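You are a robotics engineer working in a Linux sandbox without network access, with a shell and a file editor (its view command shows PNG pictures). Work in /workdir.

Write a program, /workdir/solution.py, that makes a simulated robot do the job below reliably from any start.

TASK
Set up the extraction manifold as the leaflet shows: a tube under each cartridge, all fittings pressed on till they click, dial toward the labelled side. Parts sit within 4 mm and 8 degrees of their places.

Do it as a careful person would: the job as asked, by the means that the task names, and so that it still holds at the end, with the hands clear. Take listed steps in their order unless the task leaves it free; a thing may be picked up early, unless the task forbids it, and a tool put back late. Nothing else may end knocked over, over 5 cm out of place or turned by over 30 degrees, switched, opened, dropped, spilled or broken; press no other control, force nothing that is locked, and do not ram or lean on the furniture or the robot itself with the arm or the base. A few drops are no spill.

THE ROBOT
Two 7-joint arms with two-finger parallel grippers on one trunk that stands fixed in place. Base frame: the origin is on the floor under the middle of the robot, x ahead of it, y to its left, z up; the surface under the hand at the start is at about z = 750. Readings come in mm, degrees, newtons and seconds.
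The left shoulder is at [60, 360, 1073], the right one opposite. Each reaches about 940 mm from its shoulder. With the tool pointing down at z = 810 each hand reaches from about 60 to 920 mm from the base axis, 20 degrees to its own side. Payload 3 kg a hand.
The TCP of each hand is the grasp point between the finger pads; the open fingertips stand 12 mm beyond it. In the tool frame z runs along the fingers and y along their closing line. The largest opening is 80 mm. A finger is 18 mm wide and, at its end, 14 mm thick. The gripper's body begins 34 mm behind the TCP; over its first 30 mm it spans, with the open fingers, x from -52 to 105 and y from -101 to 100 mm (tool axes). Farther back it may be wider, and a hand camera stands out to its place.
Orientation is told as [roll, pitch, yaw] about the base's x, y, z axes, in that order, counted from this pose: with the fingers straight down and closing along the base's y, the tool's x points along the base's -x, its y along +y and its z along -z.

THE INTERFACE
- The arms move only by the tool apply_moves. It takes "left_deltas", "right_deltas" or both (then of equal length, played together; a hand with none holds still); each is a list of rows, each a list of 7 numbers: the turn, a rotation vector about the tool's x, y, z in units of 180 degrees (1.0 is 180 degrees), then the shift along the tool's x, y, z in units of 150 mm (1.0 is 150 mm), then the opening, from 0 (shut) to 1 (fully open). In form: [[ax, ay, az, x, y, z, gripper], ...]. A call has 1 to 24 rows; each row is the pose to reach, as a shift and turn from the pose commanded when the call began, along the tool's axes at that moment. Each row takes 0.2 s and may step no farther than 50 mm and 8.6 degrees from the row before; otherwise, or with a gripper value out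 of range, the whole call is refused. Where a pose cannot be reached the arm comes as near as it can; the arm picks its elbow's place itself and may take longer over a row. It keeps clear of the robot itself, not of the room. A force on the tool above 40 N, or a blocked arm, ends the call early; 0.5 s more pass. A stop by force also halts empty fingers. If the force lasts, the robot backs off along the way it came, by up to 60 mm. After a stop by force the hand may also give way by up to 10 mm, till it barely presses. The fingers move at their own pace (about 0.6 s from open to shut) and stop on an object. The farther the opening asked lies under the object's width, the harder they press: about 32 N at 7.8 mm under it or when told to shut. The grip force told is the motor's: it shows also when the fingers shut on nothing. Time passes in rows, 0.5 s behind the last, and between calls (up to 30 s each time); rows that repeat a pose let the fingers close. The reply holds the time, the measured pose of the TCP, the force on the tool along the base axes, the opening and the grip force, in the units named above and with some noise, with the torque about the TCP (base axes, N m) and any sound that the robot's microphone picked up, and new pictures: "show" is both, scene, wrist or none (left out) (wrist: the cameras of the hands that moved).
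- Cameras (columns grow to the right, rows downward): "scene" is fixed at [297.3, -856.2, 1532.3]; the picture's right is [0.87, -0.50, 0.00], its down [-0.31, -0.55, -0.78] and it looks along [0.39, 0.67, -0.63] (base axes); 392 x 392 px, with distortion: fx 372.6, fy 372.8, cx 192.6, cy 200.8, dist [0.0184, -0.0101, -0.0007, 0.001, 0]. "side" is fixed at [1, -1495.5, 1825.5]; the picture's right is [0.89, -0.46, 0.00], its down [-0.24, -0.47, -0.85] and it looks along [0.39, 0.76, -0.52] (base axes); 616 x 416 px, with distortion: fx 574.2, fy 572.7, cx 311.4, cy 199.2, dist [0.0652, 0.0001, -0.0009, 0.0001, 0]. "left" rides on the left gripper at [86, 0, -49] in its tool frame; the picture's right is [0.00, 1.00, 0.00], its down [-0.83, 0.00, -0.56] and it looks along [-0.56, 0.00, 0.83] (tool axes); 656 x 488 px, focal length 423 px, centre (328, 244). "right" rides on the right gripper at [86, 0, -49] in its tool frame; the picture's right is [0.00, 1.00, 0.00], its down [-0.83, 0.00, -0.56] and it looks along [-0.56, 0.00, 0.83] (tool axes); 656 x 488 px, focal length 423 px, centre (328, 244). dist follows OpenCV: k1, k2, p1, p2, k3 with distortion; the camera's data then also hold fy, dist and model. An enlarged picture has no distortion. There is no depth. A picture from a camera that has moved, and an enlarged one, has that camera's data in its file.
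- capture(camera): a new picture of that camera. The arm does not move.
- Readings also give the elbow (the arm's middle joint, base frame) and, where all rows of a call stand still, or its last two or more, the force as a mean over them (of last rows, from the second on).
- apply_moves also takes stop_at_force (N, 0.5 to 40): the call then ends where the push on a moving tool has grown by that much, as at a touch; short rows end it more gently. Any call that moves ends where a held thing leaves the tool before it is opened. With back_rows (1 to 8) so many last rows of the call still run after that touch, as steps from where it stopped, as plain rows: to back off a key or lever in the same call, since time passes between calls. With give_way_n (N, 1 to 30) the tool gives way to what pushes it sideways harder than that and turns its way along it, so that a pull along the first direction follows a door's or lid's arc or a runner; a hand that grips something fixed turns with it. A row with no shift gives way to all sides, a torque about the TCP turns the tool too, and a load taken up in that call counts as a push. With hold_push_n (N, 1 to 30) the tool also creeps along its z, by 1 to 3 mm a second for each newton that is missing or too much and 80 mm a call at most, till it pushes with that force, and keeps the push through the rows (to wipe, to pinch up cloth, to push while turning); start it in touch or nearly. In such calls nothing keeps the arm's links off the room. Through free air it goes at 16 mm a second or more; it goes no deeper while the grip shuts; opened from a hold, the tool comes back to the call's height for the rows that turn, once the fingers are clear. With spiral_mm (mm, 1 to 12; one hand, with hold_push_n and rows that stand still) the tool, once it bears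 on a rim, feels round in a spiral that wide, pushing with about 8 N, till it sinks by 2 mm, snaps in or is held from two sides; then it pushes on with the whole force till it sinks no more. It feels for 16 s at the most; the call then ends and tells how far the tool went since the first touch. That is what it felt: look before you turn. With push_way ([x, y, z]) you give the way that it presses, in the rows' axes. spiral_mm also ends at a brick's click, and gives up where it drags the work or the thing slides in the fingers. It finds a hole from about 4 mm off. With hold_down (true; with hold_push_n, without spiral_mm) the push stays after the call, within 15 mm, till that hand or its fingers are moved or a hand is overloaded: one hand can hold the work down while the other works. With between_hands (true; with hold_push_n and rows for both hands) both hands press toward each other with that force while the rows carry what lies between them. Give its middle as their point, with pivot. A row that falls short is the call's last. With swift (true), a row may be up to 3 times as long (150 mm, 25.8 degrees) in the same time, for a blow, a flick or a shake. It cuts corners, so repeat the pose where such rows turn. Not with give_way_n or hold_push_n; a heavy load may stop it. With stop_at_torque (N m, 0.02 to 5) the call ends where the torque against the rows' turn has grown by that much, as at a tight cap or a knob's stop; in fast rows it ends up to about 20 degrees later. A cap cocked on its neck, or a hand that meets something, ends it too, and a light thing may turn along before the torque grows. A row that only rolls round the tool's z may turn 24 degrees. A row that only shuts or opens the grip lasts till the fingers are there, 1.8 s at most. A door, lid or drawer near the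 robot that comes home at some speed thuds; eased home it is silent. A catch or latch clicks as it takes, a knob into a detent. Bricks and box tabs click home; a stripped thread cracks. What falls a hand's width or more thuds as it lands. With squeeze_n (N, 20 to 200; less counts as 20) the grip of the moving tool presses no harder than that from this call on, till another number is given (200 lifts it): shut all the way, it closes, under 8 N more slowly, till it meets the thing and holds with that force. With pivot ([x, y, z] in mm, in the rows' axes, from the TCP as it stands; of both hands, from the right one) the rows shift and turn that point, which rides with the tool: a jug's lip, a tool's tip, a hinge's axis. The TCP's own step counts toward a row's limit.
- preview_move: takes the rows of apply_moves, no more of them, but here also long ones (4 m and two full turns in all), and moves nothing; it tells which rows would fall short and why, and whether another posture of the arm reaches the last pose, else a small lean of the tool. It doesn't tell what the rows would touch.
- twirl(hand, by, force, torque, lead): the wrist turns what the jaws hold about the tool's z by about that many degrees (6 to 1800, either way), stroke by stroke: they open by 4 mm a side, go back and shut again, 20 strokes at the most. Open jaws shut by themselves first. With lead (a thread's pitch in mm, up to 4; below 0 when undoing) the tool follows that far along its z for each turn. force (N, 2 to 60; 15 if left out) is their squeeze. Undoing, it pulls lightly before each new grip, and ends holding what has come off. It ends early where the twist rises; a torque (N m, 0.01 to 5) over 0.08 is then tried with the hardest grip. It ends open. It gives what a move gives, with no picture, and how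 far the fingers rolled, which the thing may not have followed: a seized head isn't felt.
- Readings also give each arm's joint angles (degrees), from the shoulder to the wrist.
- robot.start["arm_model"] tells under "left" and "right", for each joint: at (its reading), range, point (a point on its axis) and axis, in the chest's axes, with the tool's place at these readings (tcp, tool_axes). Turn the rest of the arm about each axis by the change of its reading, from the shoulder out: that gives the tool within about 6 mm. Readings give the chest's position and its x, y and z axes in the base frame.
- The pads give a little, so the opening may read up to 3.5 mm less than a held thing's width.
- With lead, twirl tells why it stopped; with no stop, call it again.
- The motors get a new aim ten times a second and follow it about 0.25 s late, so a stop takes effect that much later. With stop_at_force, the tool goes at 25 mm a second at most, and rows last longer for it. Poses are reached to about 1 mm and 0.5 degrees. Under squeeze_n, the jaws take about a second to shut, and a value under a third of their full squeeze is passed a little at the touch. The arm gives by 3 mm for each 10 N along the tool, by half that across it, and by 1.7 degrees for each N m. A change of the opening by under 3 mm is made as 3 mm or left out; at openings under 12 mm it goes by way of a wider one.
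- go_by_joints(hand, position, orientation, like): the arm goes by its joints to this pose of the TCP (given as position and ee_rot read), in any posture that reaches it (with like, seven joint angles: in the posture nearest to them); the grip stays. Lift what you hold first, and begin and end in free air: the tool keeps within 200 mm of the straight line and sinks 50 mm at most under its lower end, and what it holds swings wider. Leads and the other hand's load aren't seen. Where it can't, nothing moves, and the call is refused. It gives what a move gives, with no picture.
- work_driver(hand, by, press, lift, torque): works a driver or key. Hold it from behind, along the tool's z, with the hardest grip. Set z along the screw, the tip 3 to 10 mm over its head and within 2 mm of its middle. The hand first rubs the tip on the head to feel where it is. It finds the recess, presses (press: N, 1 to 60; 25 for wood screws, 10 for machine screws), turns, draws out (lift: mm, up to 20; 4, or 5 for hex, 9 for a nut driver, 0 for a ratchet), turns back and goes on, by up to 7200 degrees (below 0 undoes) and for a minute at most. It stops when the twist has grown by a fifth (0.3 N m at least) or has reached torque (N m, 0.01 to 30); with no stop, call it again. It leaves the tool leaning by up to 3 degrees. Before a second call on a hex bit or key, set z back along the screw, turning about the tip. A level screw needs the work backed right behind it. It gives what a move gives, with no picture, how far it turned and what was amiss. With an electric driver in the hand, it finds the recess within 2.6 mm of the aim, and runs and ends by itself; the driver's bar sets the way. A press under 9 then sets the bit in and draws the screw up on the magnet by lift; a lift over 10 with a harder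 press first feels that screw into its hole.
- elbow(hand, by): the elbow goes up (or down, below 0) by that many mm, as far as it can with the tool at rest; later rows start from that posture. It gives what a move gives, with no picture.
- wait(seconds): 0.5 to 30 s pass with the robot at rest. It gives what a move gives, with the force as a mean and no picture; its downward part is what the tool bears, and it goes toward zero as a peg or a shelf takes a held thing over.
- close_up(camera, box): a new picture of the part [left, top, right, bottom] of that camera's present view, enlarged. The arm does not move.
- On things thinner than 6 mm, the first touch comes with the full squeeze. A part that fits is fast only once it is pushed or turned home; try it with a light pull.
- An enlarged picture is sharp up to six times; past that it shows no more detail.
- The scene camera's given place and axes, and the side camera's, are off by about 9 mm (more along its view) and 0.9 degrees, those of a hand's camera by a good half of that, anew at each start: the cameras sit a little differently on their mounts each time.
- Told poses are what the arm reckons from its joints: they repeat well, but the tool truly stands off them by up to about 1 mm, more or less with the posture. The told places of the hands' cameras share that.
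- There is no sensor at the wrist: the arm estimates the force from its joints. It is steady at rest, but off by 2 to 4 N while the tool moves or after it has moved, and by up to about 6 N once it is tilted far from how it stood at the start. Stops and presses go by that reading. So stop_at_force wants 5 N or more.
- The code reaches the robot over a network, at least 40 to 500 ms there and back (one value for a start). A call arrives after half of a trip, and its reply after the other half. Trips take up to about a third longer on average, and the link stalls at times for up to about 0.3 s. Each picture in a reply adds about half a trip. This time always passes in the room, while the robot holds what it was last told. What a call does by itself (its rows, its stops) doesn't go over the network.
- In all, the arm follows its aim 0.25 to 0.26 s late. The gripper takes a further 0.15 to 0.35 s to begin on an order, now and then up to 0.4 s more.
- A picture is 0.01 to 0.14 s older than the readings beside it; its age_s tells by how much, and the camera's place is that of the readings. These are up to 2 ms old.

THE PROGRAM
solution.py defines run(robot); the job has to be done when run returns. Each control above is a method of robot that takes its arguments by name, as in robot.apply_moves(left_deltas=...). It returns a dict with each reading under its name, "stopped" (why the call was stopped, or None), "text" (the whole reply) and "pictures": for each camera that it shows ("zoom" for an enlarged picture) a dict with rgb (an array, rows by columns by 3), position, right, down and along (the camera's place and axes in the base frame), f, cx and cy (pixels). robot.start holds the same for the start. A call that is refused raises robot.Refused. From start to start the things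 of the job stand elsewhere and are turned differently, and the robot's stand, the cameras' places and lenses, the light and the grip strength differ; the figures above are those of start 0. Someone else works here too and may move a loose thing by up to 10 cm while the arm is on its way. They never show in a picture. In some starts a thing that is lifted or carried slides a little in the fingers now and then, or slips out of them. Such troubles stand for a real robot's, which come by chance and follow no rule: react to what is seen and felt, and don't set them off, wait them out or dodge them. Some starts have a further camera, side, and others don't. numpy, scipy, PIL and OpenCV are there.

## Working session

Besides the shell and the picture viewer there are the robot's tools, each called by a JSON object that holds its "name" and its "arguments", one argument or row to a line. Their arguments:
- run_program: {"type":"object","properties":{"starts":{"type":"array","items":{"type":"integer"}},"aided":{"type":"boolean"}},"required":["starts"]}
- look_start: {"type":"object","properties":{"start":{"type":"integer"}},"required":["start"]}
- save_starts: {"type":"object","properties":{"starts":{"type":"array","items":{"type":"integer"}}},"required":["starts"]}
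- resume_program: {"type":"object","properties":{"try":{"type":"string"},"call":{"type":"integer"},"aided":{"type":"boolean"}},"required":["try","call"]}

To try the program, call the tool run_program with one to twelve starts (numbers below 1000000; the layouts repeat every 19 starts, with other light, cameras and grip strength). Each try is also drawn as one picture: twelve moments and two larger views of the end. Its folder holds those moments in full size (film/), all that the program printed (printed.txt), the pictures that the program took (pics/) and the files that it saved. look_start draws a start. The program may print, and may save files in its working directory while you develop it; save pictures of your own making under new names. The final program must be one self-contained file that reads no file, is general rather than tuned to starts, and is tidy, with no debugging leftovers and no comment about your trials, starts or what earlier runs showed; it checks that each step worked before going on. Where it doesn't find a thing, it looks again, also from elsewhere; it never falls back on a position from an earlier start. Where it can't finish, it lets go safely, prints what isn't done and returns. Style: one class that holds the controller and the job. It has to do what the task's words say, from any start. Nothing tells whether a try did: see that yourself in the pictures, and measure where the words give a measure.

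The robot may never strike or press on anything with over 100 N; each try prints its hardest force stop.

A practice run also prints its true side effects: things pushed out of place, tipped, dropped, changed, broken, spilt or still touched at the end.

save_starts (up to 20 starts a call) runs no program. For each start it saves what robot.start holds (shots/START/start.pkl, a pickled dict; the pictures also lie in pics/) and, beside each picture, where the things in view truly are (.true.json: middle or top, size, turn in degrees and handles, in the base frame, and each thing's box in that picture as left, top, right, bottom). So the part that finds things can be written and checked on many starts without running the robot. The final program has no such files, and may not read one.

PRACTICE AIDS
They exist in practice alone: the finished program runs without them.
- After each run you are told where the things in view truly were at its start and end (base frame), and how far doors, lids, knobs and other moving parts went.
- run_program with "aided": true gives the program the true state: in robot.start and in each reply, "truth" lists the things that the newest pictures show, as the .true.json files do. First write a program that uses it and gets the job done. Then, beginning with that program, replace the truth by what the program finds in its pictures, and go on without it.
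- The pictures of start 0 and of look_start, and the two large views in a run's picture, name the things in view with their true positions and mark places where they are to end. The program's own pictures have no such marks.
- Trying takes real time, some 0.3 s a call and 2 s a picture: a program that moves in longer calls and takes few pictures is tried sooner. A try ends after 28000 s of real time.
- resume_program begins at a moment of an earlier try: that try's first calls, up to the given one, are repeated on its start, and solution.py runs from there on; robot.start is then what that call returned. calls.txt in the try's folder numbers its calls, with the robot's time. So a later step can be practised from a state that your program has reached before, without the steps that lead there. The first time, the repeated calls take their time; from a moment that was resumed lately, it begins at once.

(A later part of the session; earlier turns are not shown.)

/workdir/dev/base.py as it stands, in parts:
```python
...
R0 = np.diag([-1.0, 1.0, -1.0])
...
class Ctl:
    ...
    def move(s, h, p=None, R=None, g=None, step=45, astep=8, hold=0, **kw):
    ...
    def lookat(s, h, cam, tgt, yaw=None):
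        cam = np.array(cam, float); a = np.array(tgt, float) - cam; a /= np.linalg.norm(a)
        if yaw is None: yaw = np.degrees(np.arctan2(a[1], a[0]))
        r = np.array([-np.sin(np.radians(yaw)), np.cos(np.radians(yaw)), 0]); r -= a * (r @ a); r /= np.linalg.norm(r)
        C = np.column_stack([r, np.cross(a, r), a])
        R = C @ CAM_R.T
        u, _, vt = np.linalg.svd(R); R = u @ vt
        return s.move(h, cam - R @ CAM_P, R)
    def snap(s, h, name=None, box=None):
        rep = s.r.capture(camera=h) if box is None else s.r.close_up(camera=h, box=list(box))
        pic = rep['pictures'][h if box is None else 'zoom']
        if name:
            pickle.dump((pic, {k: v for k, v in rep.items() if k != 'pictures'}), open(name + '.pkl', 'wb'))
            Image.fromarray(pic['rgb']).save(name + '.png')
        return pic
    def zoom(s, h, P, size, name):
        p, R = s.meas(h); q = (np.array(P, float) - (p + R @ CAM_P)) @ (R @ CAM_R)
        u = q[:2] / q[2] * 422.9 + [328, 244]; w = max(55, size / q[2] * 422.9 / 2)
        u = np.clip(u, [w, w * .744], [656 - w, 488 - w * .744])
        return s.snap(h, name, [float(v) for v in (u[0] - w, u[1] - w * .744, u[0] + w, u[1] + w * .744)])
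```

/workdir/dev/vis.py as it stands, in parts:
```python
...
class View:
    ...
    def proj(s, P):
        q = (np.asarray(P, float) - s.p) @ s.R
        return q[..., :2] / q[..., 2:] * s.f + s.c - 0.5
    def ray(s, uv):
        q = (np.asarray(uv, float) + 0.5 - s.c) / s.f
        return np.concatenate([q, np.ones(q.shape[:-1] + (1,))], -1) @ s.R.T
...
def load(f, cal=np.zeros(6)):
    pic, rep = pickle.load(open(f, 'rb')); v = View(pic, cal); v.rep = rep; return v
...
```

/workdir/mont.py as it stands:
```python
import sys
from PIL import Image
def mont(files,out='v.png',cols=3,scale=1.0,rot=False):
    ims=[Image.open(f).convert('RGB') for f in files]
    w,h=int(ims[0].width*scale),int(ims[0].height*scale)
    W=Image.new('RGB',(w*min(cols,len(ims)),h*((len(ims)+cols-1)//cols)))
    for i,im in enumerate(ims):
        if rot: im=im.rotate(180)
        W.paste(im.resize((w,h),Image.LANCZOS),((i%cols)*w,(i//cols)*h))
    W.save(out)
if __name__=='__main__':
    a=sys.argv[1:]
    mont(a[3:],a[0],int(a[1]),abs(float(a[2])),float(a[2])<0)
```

View /workdir/v.png

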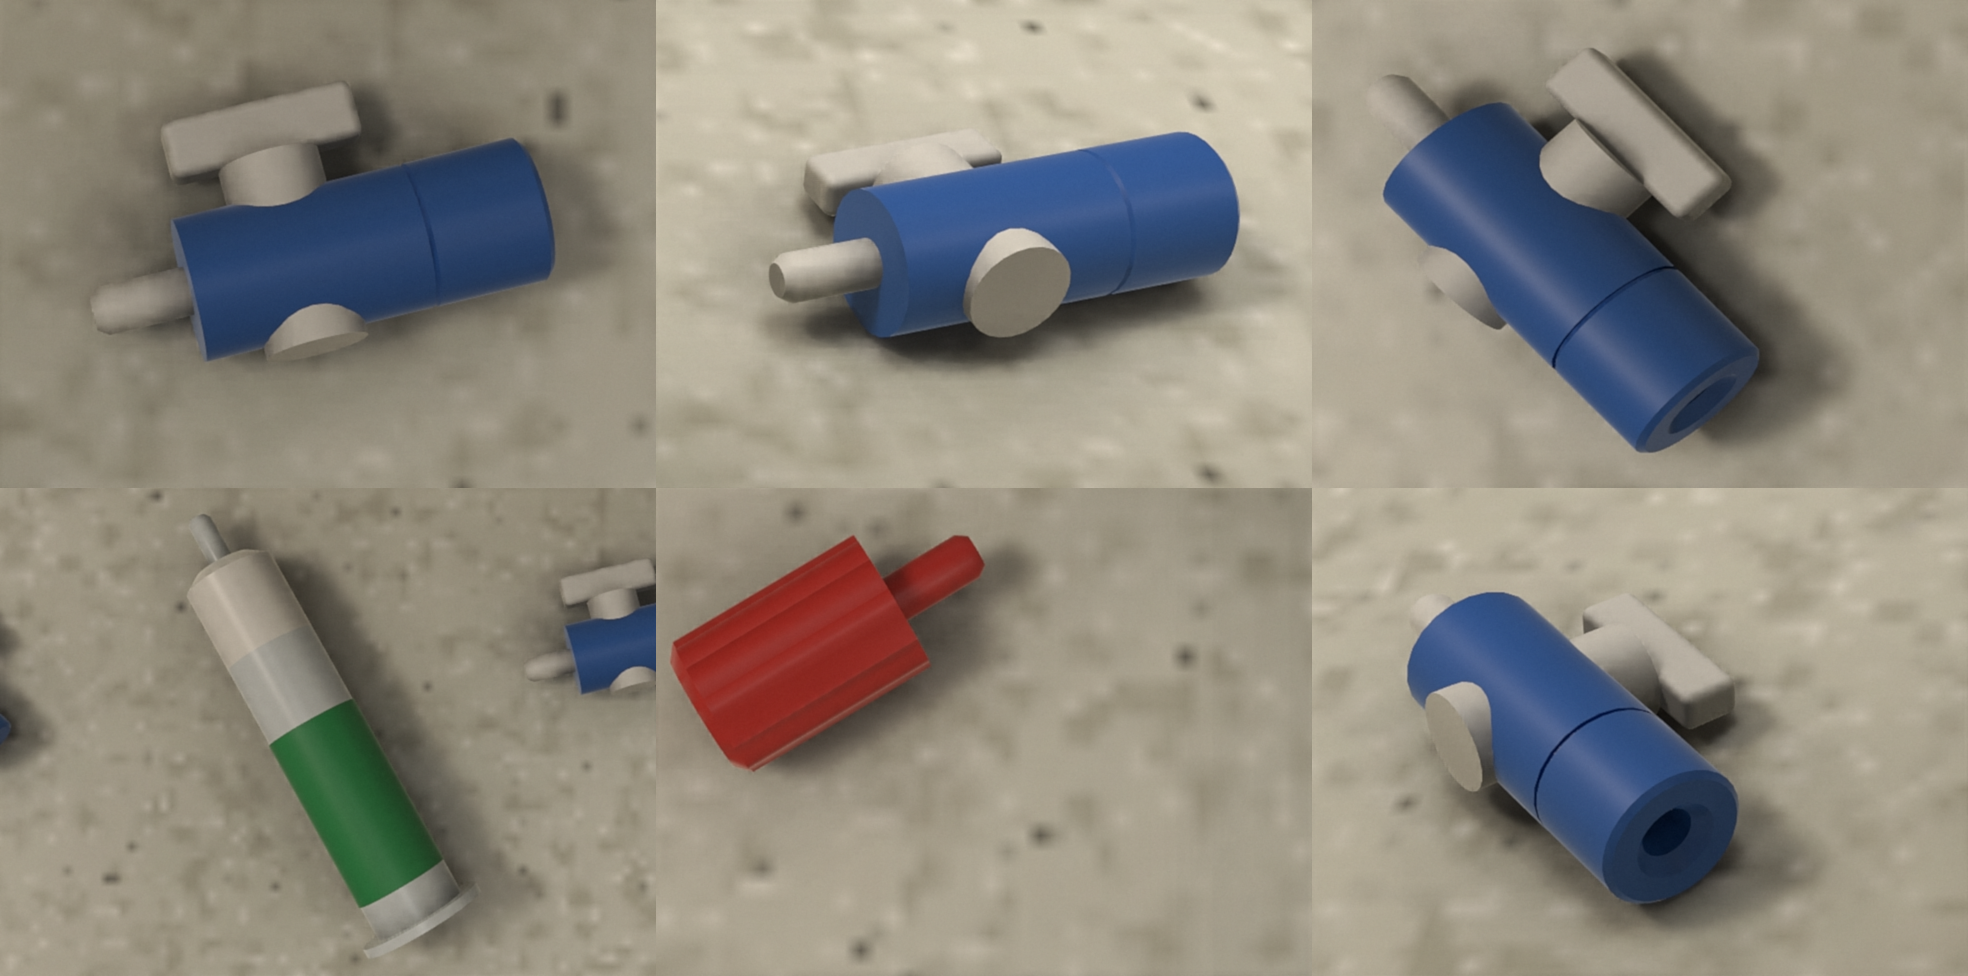

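View /workdir/v2.png

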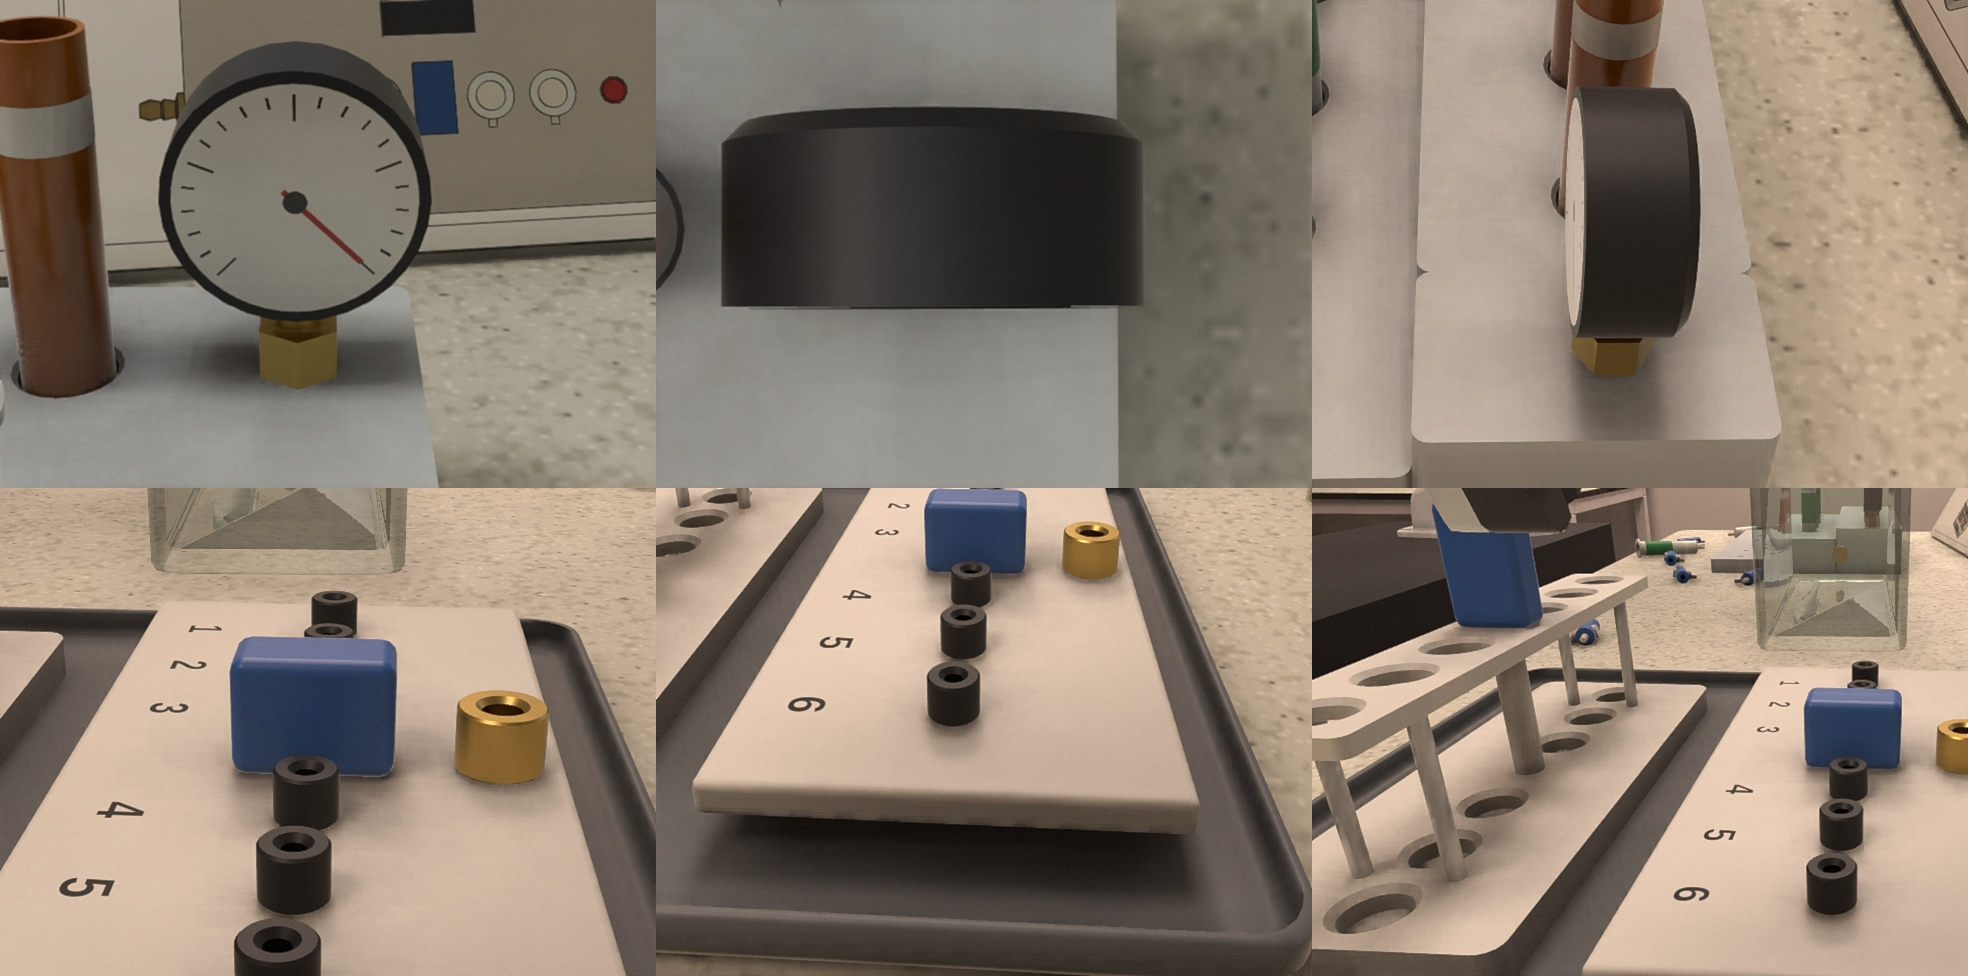

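```bash
cd /workdir; cat >> dev/vis.py <<'E'
def Rz(a): return Rot.from_euler('z', a, degrees=True).as_matrix()
def circle(c, r, n=24, ax=(0, 0, 1), a0=0, a1=360):
    ax = np.array(ax, float); u = np.cross([0, 1, 0] if abs(ax[1]) < .9 else [0, 0, 1], ax); u /= np.linalg.norm(u); w = np.cross(ax, u)
    t = np.radians(a0 + (a1 - a0) * (np.arange(n) + .5) / n)[:, None]
    return np.hstack([np.array(c) + r * (np.cos(t) * u + np.sin(t) * w), -np.sin(t) * u + np.cos(t) * w])
def seg(a, b, n=12):
    a, b = np.array(a, float), np.array(b, float); t = ((np.arange(n) + .5) / n)[:, None]
    return np.hstack([a + (b - a) * t, np.tile((b - a) / np.linalg.norm(b - a), (n, 1))])
def rect(c, hx, hy, m=4, n=(12, 24)):
    c = np.array(c, float)
    return np.vstack([seg(c + [-hx + m, s * hy, 0], c + [hx - m, s * hy, 0], n[0]) for s in (-1, 1)] + [seg(c + [s * hx, -hy + m, 0], c + [s * hx, hy - m, 0], n[1]) for s in (-1, 1)])
def sil(a, b, r, eye, n=10):
    a, b = np.array(a, float), np.array(b, float); d = (b - a) / np.linalg.norm(b - a); e = eye - a; e = e - d * (e @ d); L = np.linalg.norm(e); e /= L; w = np.cross(d, e)
    return np.vstack([seg(a + o, b + o, n) for o in (r * (r / L * e + s * np.sqrt(1 - (r / L) ** 2) * w) for s in (-1, 1))])
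def place(E, p, R): return np.hstack([E[:, :3] @ R.T + p, E[:, 3:6] @ R.T])
def fit(model, x0, views, ranges=(8, 4, 2), free=None, blur=0.8):
    x = np.array(x0, float); free = np.arange(len(x)) if free is None else np.array(free)
    ims = [cv2.GaussianBlur(np.log(v.rgb.astype(np.float32) + 12), (0, 0), blur) for v in views]
    for rg in ranges:
        obs = []
        for v, im in zip(views, ims):
            E = model(x, v); uv = v.proj(E[:, :3]); t = v.proj(E[:, :3] + .1 * E[:, 3:6]) - uv; t /= np.linalg.norm(t, axis=1)[:, None]; n = t[:, ::-1] * [1, -1]
            mm = v.f / np.linalg.norm(E[:, :3].mean(0) - v.p)
            r = max(2., rg * mm / 2); d = np.arange(-r - .5, r + .6, .5)
            q = (uv[:, None] + d[None, :, None] * n[:, None]).astype(np.float32)
            pr = sum(cv2.remap(im, q[..., 0] + np.float32(k) * t[:, None, 0].astype(np.float32), q[..., 1] + np.float32(k) * t[:, None, 1].astype(np.float32), cv2.INTER_LINEAR, borderMode=cv2.BORDER_REPLICATE) for k in (-1.5, 0, 1.5)) / 3
            g = np.linalg.norm(pr[:, 2:] - pr[:, :-2], axis=2); dd = d[1:-1]
            k = np.clip(g.argmax(1), 1, g.shape[1] - 2); i = np.arange(len(k))
            a, b, c = g[i, k - 1], g[i, k], g[i, k + 1]
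            ok = (b >= a) & (b >= c) & (b > .02) & (uv > 2).all(1) & (uv < [653, 485]).all(1)
            off = dd[k] + .5 * np.clip((c - a) / (2 * (2 * b - a - c) + 1e-9), -.5, .5)
            obs.append((uv + off[:, None] * n, n, ok, mm))
        def res(y):
            z = x.copy(); z[free] = y
            return np.concatenate([(((v.proj(model(z, v)[:, :3]) - q) * n).sum(1) / mm)[ok] for v, (q, n, ok, mm) in zip(views, obs)] + [(y - x[free]) * .02])
        x[free] = least_squares(res, x[free], loss='cauchy', f_scale=max(.15, rg / 10)).x
    return x, np.median(np.abs(res(x[free])))
def overlay(model, x, views, out='v.png', cols=3, sc=1):
    T = []
    for v in views:
        im = cv2.resize(v.rgb, None, fx=sc, fy=sc, interpolation=cv2.INTER_CUBIC)
        for u in v.proj(model(x, v)[:, :3]):
            if np.abs(u).max() < 5000: cv2.circle(im, tuple(np.round(((u + .5) * sc - .5) * 8).astype(int)), 8, (255, 0, 255), -1, cv2.LINE_AA, 3)
        T.append(im[::-1, ::-1])
    while len(T) % cols: T.append(T[0] * 0)
    Image.fromarray(np.vstack([np.hstack(T[i:i + cols]) for i in range(0, len(T), cols)])).save(out)
def tri(obs):
    A = np.zeros((3, 3)); b = np.zeros(3)
    for v, u, w in obs:
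        d = v.ray([655 - u % 656, 487 - w % 488]); d /= np.linalg.norm(d); M = np.eye(3) - np.outer(d, d); A += M; b += M @ v.p
    return np.linalg.solve(A, b).round(1)
E
cat > t2.py <<'E'
import sys; sys.path.insert(0,'dev')
from vis import *
np.set_printoptions(suppress=True,precision=2,linewidth=160)
CL=np.array([-2.04,-1.59,3.72,.2,-.18,.09]); CR=np.array([-2.22,1.42,-4.73,-.25,-.18,-.44])
L={i:load('runs/004_start4/l%02d.pkl'%i,CL) for i in range(5)}; R={i:load('runs/004_start4/r%02d.pkl'%i,CR) for i in range(10,19)}
Z={n:load(f'runs/005_start4/{n}.pkl',CL) for n in 'a0 a1 a2 b0 b1 b2 c0 d0 d1 d2 e0'.split()}; Z.update({n:load(f'runs/005_start4/{n}.pkl',CR) for n in 'f0 g g0 g1 g2 h0'.split()})
if __name__=='__main__':
  print('port1',tri([(R[14],1518,155),(R[16],846,719),(R[17],1717,664)]))
  print('port6',tri([(R[14],1760,170),(R[16],1118,734),(R[17],1743,851),(Z['g1'],954,676)]))
  print('sock',tri([(R[14],1643,105),(R[16],985,674),(R[17],1787,737),(Z['g0'],503,709)]))
  print('lid corner',tri([(R[14],1795,247),(R[16],1168,824),(R[17],1638,911)]))
  print('car hole1',tri([(R[14],1481,337),(R[15],166,705),(R[16],765,935)]))
  print('car hole6',tri([(R[14],1773,355),(R[15],479,718),(R[17],1492,797)]))
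  print('car base',tri([(R[14],1773,402),(R[15],499,842),(R[17],1434,883)]))
  print('tank rim',tri([(R[11],128,247),(R[12],808,323)]),tri([(R[11],558,253),(R[12],1189,327)]))
  print('barb',tri([(R[11],155,282),(R[12],828,251)]))
  print('label',tri([(R[11],277,346),(R[10],1443,737)]),tri([(R[11],404,346),(R[10],1536,738)]))
  print('rack small',tri([(L[0],193,271),(L[1],801,353),(L[2],1423,381),(L[3],355,873)]),tri([(L[0],456,271),(L[1],1161,353),(L[2],1850,381),(L[3],345,612)]))
  print('rack mid',tri([(L[0],192,182),(L[1],791,233),(L[2],1459,260),(L[3],222,863)]))
  print('rack tube',tri([(L[0],297,103),(L[1],940,112),(L[2],1605,184),(L[3],125,714)]))
  print('rack front corner',tri([(L[0],164,304),(L[1],764,401),(L[2],1356,433),(L[3],409,914)]),tri([(L[0],483,304),(L[1],1197,400),(L[2],1914,432),(L[3],377,598)]))
  print('rack mid corner',tri([(L[0],163,222),(L[1],751,294),(L[2],1401,303),(L[3],291,906)]))
  print('rack back corner',tri([(L[0],166,140),(L[1],748,174),(L[2],1441,216),(L[3],146,902)]))
  print('cart top',tri([(L[0],294,155),(L[1],933,218),(L[2],1597,190),(L[3],228,673)]))
  print('tube top',tri([(L[0],293,47),(L[1],928,45),(L[2],1603,101),(L[3],78,641)]))
  print('dial',tri([(L[2],1802,143),(Z['d0'],295,202),(L[4],1248,850),(L[0],469,77)]))
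  print('leaflet corner',tri([(R[11],276,158),(R[12],926,63)]))
E
python3 t2.py
```

```text
port1 [ 586.6 -451.6  781.2]
port6 [ 578.1 -612.4  781.5]
sock [ 619.2 -534.1  783.9]
lid corner [ 527.4 -637.3  771.2]
car hole1 [ 471.1 -444.9  816.2]
car hole6 [ 462.9 -607.   815.8]
car base [ 424.3 -621.   763.6]
tank rim [ 519.7 -115.7  875.4] [ 519.4 -316.8  872.8]
barb [565.5 -88.2 780.6]
label [ 518.8 -176.7  777.3] [ 518.4 -256.9  778.4]
rack small [461.7 194.1 763.2] [461.4 -15.9 763.7]
rack mid [529.8 194.2 782.6]
rack tube [593.8 111.2 795.9]
rack front corner [435.1 214.4 763. ] [434.9 -34.6 763.7]
rack mid corner [495.8 214.3 782.2]
rack back corner [560.8 214.2 792.2]
cart top [529.2 109.8 830.8]
tube top [596.6 109.9 853.2]
dial [589.2 -14.5 828.7]
leaflet corner [ 731.  -156.9  756.9]
```

```bash
cd /workdir; cat > t3.py <<'E'
from t2 import *
# frame of assembly: x toward back, y to the left (port 1 at +y)
def lid(x,v):
    X,Y,a,zp,rp,s1,s2,sx,zs,rs,zt,hx,hy,zh,bx,by=x
    E=[circle([0,s*(s1+k*s2),zp],rp,12,a0=-90,a1=90) for s in(-1,1) for k in range(3)]
    e=(v.p-[X,Y,0])@Rz(a)
    E=[]
    for s in(-1,1):
        for k in range(3):
            c=np.array([0,s*(s1+k*s2),zp]); an=np.degrees(np.arctan2(*(c-e)[[1,0]]))
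            E+= [circle(c,rp,10,a0=an-80,a1=an+80), sil(c-[0,0,1],c-[0,0,8],rp,e,4), circle([0,c[1],zt],rp,6,a0=an+120,a1=an+240)]
    c=np.array([sx,0,zs]); an=np.degrees(np.arctan2(*(c-e)[[1,0]]))
    E+=[circle(c,rs,14,a0=an-80,a1=an+80), sil(c-[0,0,1],c-[0,0,10],rs,e,6), circle([sx,0,zt],rs,10,a0=an+120,a1=an+240)]
    E+=[rect([0,0,zt],hx,hy), rect([0,0,zh],bx,by,3,(8,6))]
    return place(np.vstack(E),[X,Y,0],Rz(a))
vs=[R[14],R[16],R[17],R[18],Z['g'],Z['h0'],Z['g0'],Z['g1']]
x,m=fit(lid,[582.3,-532,-3,781,6,25,28,37,784,9,771,50.5,108,795,17,9],vs,ranges=(4,3,2,1.5)); print('lid',x,m)
overlay(lid,x,[R[16],Z['h0'],Z['g1']],'v.png')
def car(x,v):
    X,Y,a,zt,rh,s1,s2,hx,hy,zb,bx,by,zh,kx,ky=x
    E=[circle([0,s*(s1+k*s2),zt],rh,16) for s in(-1,1) for k in range(3)]
    E+=[rect([0,0,zt],hx,hy), rect([0,0,zb],bx,by), rect([0,0,zh],kx,ky,3,(8,6))]
    return place(np.vstack(E),[X,Y,0],Rz(a))
vs=[R[14],R[15],R[17],R[18],R[16]]
x,m=fit(car,[467,-526,-3,816,10,25,28,16,97,764,39.5,97,855,13,7],vs,ranges=(4,3,2,1.5)); print('car',x,m)
overlay(car,x,[R[14],R[15],R[17]],'v2.png')
def tank(x,v):
    X,Y,a,zt,hx,hy,w=x
    E=[rect([0,0,zt],hx,hy,8),rect([0,0,zt],hx-w,hy-w,8),rect([0,0,750],hx,hy,8)]
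    return place(np.vstack(E),[X,Y,0],Rz(a))
vs=[R[11],R[12],R[13],R[10]]
x,m=fit(tank,[566,-216.5,0,872,48,104,5],vs,ranges=(6,4,3,2,1.5)); print('tank',x,m)
overlay(tank,x,[R[11],R[12],R[13]],'v3.png')
Image.fromarray(np.vstack([np.array(Image.open(f)) for f in('v.png','v2.png','v3.png')])).save('v.png')
E
python3 t3.py
```

```text
lid [ 582.43 -532.03   -2.93  781.69    5.7    24.93   28.02   37.09  784.94    8.76  772.25   49.65  107.42  794.97   15.29    8.64] 0.21439679676410167
car [ 467.3  -525.9    -3.    817.09    9.47   25.78   27.94   17.07   95.31  765.21   39.75   97.2   854.81   11.62    6.68] 0.16494442229755124
tank [ 566.5  -216.91    0.32  872.62   46.6   102.66    3.37] 0.4463999377653514
```

View /workdir/v.png

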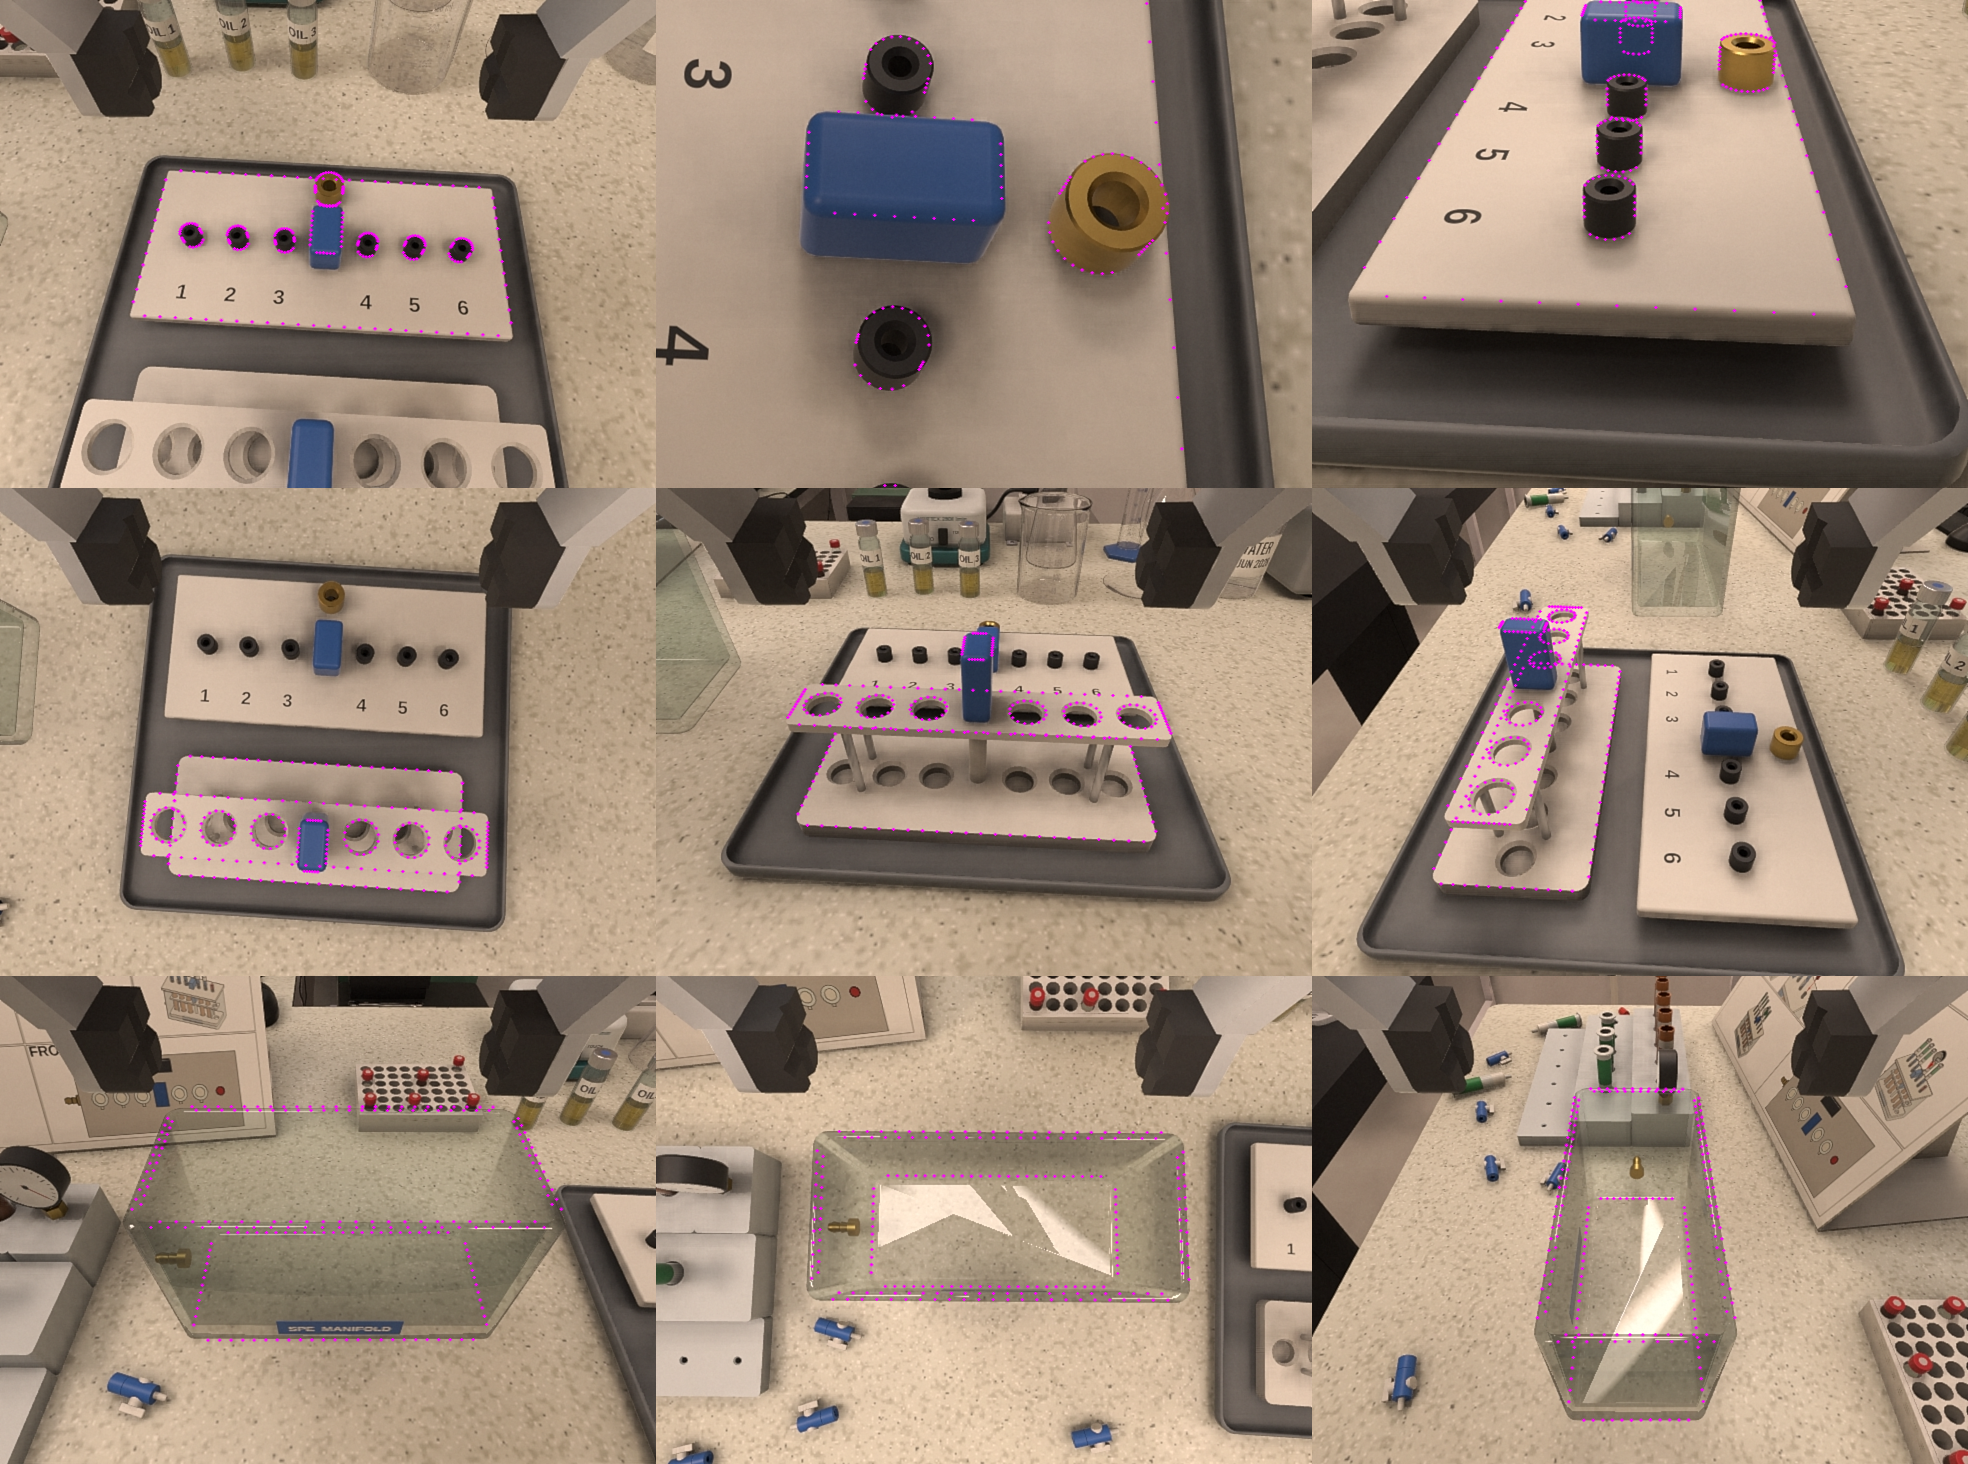

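```bash
cd /workdir; cat > dev/e2.py <<'E'
def pose(yaw, tilt, roll=0):
    return Rot.from_euler('ZYX', [yaw, tilt, roll], degrees=True).as_matrix() @ R0
def run(robot):
    c = Ctl(robot)
    def go(h, cam, tgt, yaw=None):
        c.lookat(h, cam, tgt, yaw); c.move(h, hold=1)
        print(h, c.last[h+'_position'], c.last[h+'_ee_rot'], c.last[h+'_joint angles'])
    c.move('left', [450, 60, 1000], pose(0, 0), g=0.25, hold=2)
    c.move('right', [450, -420, 1100], pose(90, 0))
    go('right', [430, -290, 1060], [430, 60, 1040], 90); c.snap('right', 'h0')
    c.move('left', None, pose(-90, 0), hold=2); c.snap('right', 'h1'); c.zoom('right', [450, 60, 1020], 130, 'h1z')
    c.move('left', None, pose(-180, 0), hold=2); c.snap('right', 'h2'); c.zoom('right', [450, 60, 1020], 130, 'h2z')
    c.move('left', None, pose(-180, 0, -50), hold=2); c.snap('right', 'h3')
    c.move('left', None, pose(-180, 0), hold=2); c.move('left', None, pose(-90, 0)); c.move('left', None, pose(0, 0)); c.move('left', [450, 350, 1100], pose(0, 0))
    c.move('right', [450, -420, 1100], pose(90, 0), g=0)
    c.move('right', [460, -830, 950], pose(90, 0), g=0)
    for tilt, roll, z in [(0,0,790),(20,0,790),(45,0,800),(55,0,810),(65,0,810),(75,0,820),(0,0,0),(-20,0,790),(-30,0,815),(-40,0,830),(-50,0,845),(0,0,0),(0,20,790),(0,30,810),(0,45,835),(0,0,0),(0,-20,790),(0,-30,810),(0,-45,835)]:
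        c.move('right', [460, -830, 880], pose(90, tilt, roll))
        if not z: continue
        c.move('right', [460, -830, z], hold=1)
        r = c.move('right', [460, -830, 750], step=5, stop_at_force=6)
        print('probe', tilt, roll, r['right_position'], r['right_ee_rot'], r['right_ft_force'], r['right_torque'], r['right_joint angles'], r['time_s'])
        c.move('right', [460, -830, 880])
E
cat dev/base.py dev/e2.py > solution.py
```

```text
(no output)
```

{"name": "run_program", "arguments": {
  "starts": [4],
  "aided": true
}}

```text
start 4: the program ran to its end; ended at 164 s after 86 calls; force stops 0; side effects: none; picture: runs/006_start4/film.png
truly, at the start (base frame, mm): glass manifold tank middle [566.0, -205.0, 811.0], turned -90.0 degrees; white tube carrier middle [467.0, -526.0, 805.0], turned -93.0 degrees; white manifold lid middle [582.0, -532.0, 775.0], turned -93.0 degrees; amber test tube middle [596.0, 194.0, 804.0], turned -90.0 degrees; amber test tube middle [596.0, 152.0, 804.0], turned -90.0 degrees; amber test tube middle [596.0, 110.0, 804.0], turned -90.0 degrees; amber test tube middle [596.0, 68.0, 804.0], turned -90.0 degrees; amber test tube middle [596.0, 26.0, 804.0], turned -90.0 degrees; blue stopcock middle [385.0, 25.0, 755.0], turned 14.0 degrees; green sorbent cartridge middle [369.0, 78.0, 759.0], turned 30.0 degrees; blue stopcock middle [379.0, 143.0, 755.0], turned -44.0 degrees; green sorbent cartridge middle [443.0, 236.0, 759.0], turned -153.0 degrees; blue stopcock middle [418.0, -73.0, 755.0], turned 18.0 degrees; green sorbent cartridge middle [530.0, 110.0, 792.0], turned -90.0 degrees; blue stopcock middle [481.0, -91.0, 755.0], turned 164.0 degrees; green sorbent cartridge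 middle [530.0, 68.0, 792.0], turned -90.0 degrees
truly, at the end (base frame, mm): glass manifold tank middle [566.0, -205.0, 811.0], turned -90.0 degrees; white tube carrier middle [459.0, -534.0, 805.0], turned -94.0 degrees; white manifold lid middle [584.0, -535.0, 775.0], turned -92.0 degrees; amber test tube middle [596.0, 194.0, 804.0], turned -90.0 degrees; amber test tube middle [596.0, 152.0, 804.0], turned -90.0 degrees; amber test tube middle [596.0, 110.0, 804.0], turned -90.0 degrees; amber test tube middle [596.0, 68.0, 804.0], turned -90.0 degrees; amber test tube middle [596.0, 26.0, 804.0], turned -90.0 degrees; blue stopcock middle [385.0, 25.0, 755.0], turned 14.0 degrees; green sorbent cartridge middle [369.0, 78.0, 759.0], turned 30.0 degrees; blue stopcock middle [379.0, 143.0, 755.0], turned -44.0 degrees; green sorbent cartridge middle [443.0, 236.0, 759.0], turned -153.0 degrees; blue stopcock middle [418.0, -73.0, 755.0], turned 18.0 degrees; green sorbent cartridge middle [530.0, 110.0, 792.0], turned -90.0 degrees; blue stopcock middle [481.0, -91.0, 755.0], turned 164.0 degrees; green sorbent cartridge middle [530.0, 68.0, 792.0], turned -90.0 degrees
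 100.0
STOP stopped in row 13 (right hand): the force on the tool changed by as much as was asked; the commanded pose now lies on the row's line, as far along as the tool got
probe -40 0 [460.2, -830.6, 776.2] [0.0, -39.7, 89.9] [-0.1, 1.6, -0.4] [-0.13, -0.08, 0.03] [-63.6, 57.0, 10.4, 75.3, 12.8, 82.0, -150.9] 107.7
STOP stopped in row 12 (right hand): the force on the tool changed by as much as was asked; the commanded pose now lies on the row's line, as far along as the tool got
probe -50 0 [460.3, -830.0, 794.1] [0.1, -49.6, 89.9] [0.5, -0.7, -0.8] [-0.07, 0.06, -0.02] [-65.2, 63.7, 12.1, 62.6, 14.8, 96.9, -149.5] 114.8
STOP stopped in row 6 (right hand): the force on the tool changed by as much as was asked; the commanded pose now lies on the row's line, as far along as the tool got
probe 0 20 [459.3, -829.3, 766.4] [19.9, -0.7, 89.9] [-2.1, -0.3, -1.3] [0.01, -0.17, 0.12] [-45.6, 45.0, -0.9, 97.1, -16.4, 53.6, -124.8] 123.3
STOP stopped in row 10 (right hand): the force on the tool changed by as much as was asked; the commanded pose now lies on the row's line, as far along as the tool got
probe 0 30 [460.3, -829.4, 767.6] [30.1, 0.0, 90.2] [-2.9, 0.2, -0.7] [-0.05, -0.21, 0.15] [-42.1, 49.3, -2.5, 89.2, -20.6, 65.5, -121.7] 130.3
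STOP stopped in row 11 (right hand): the force on the tool changed by as much as was asked; the commanded pose now lies on the row's line, as far along as the tool got
probe 0 45 [460.0, -830.3, 791.1] [44.5, -0.1, 89.8] [-4.1, 0.1, -1.9] [-0.1, -0.13, 0.06] [-37.9, 55.7, -4.5, 75.9, -24.0, 84.9, -121.3] 138.6
STOP stopped in row 7 (right hand): the force on the tool changed by as much as was asked; the commanded pose now lies on the row's line, as far along as the tool got
probe 0 -20 [459.7, -829.8, 766.4] [-19.5, 0.0, 90.0] [1.6, -0.6, -0.2] [0.06, 0.09, 0.02] [-69.3, 40.2, 18.9, 117.7, 17.8, 13.1, -162.7] 147.0
STOP stopped in row 10 (right hand): the force on the tool changed by as much as was asked; the commanded pose now lies on the row's line, as far along as the tool got
probe 0 -30 [459.8, -830.0, 767.7] [-30.0, 0.0, 90.0] [2.4, -2.5, 0.1] [0.19, 0.11, 0.13] [-82.4, 44.2, 32.5, 118.9, 32.4, 7.4, -182.6] 153.9
STOP stopped in row 11 (right hand): the force on the tool changed by as much as was asked; the commanded pose now lies on the row's line, as far along as the tool got
probe 0 -45 [462.1, -828.3, 791.0] [-44.5, 0.2, 90.0] [4.7, -2.9, 0.2] [0.1, 0.36, 0.11] [-106.1, 56.6, 53.8, 123.2, 24.5, 0.5, -189.4] 161.8
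```

```bash
cd /workdir; R=runs/006_start4; grep -v STOP $R/printed.txt | cut -c1-150 | head -14; grep STOP $R/printed.txt | cut -c1-100 | sed 's/row [0-9]*//' | sort | uniq -c;  python3 mont.py v.png 3 -1 $R/h0.png $R/h1.png $R/h2.png $R/h3.png $R/h1z.png $R/h2z.png
```

```text
right [429.6, -198.8, 1098.4] [0.0, -52.3, 90.1] [29.3, -31.4, -22.4, 152.2, 48.9, 58.5, -108.2]
probe 0 0 [460.4, -829.9, 762.4] [0.0, -0.1, 89.9] [0.6, 0.3, -0.8] [-0.12, 0.11, 0.04] [-25.2, 44.0, -24.3, 108.5, 30.8, 34.1, -159.3] 45.5
probe 20 0 [460.4, -830.4, 764.6] [0.0, 20.1, 90.4] [0.4, -1.7, 0.0] [0.18, -0.03, 0.07] [-17.0, 44.4, -27.9, 118.8, 20.3, 8.6, -145.8] 51.9
probe 45 0 [459.0, -830.9, 811.5] [-1.0, 45.5, 88.7] [0.7, -1.7, 0.5] [0.1, 0.06, -0.01] [9.2, 56.6, -51.1, 127.8, 12.4, -9.4, -120.2] 59.6
probe 55 0 [460.6, -831.4, 785.5] [-1.7, 55.7, 88.0] [0.9, -3.3, 1.0] [0.29, 0.13, 0.11] [16.6, 73.1, -55.2, 126.0, 16.0, -13.7, -108.2] 68.5
probe 65 0 [458.8, -831.9, 824.9] [-1.0, 65.4, 88.7] [2.6, -4.0, 1.4] [0.24, 0.2, -0.26] [25.2, 81.6, -62.2, 129.1, 17.7, -13.0, -102.1] 74.7
probe 75 0 [460.8, -832.8, 809.1] [-4.0, 75.6, 85.8] [1.0, -3.7, 3.4] [0.49, 0.11, 0.05] [20.8, 73.0, -64.3, 116.2, -95.0, 15.7, 0.7] 83.6
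probe -20 0 [459.7, -829.8, 764.8] [0.1, -20.2, 90.2] [-0.3, 0.7, -1.8] [0.06, -0.1, 0.1] [-59.0, 46.3, 7.4, 95.2, 7.9, 55.4, -148.7] 92.6
probe -30 0 [460.2, -830.1, 765.1] [0.2, -29.9, 89.8] [-0.6, -0.2, -1.1] [-0.06, -0.11, 0.0] [-61.4, 51.5, 8.9, 85.8, 10.7, 68.2, -150.4] 100.0
probe -40 0 [460.2, -830.6, 776.2] [0.0, -39.7, 89.9] [-0.1, 1.6, -0.4] [-0.13, -0.08, 0.03] [-63.6, 57.0, 10.4, 75.3, 12.8, 82.0, -150.9] 107.7
probe -50 0 [460.3, -830.0, 794.1] [0.1, -49.6, 89.9] [0.5, -0.7, -0.8] [-0.07, 0.06, -0.02] [-65.2, 63.7, 12.1, 62.6, 14.8, 96.9, -149.5] 114.8
probe 0 20 [459.3, -829.3, 766.4] [19.9, -0.7, 89.9] [-2.1, -0.3, -1.3] [0.01, -0.17, 0.12] [-45.6, 45.0, -0.9, 97.1, -16.4, 53.6, -124.8] 123.3
probe 0 30 [460.3, -829.4, 767.6] [30.1, 0.0, 90.2] [-2.9, 0.2, -0.7] [-0.05, -0.21, 0.15] [-42.1, 49.3, -2.5, 89.2, -20.6, 65.5, -121.7] 130.3
probe 0 45 [460.0, -830.3, 791.1] [44.5, -0.1, 89.8] [-4.1, 0.1, -1.9] [-0.1, -0.13, 0.06] [-37.9, 55.7, -4.5, 75.9, -24.0, 84.9, -121.3] 138.6
      1 STOP stopped in  (right hand): the arm was blocked (forearm on something outside); the command
      6 STOP stopped in  (right hand): the arm was blocked (forearm on something outside); the commande
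      1 STOP stopped in  (right hand): the arm was blocked (hand on something outside); the commanded 
      7 STOP stopped in  (right hand): the force on the tool changed by as much as was asked; the comm
      5 STOP stopped in  (right hand): the force on the tool changed by as much as was asked; the comma
```

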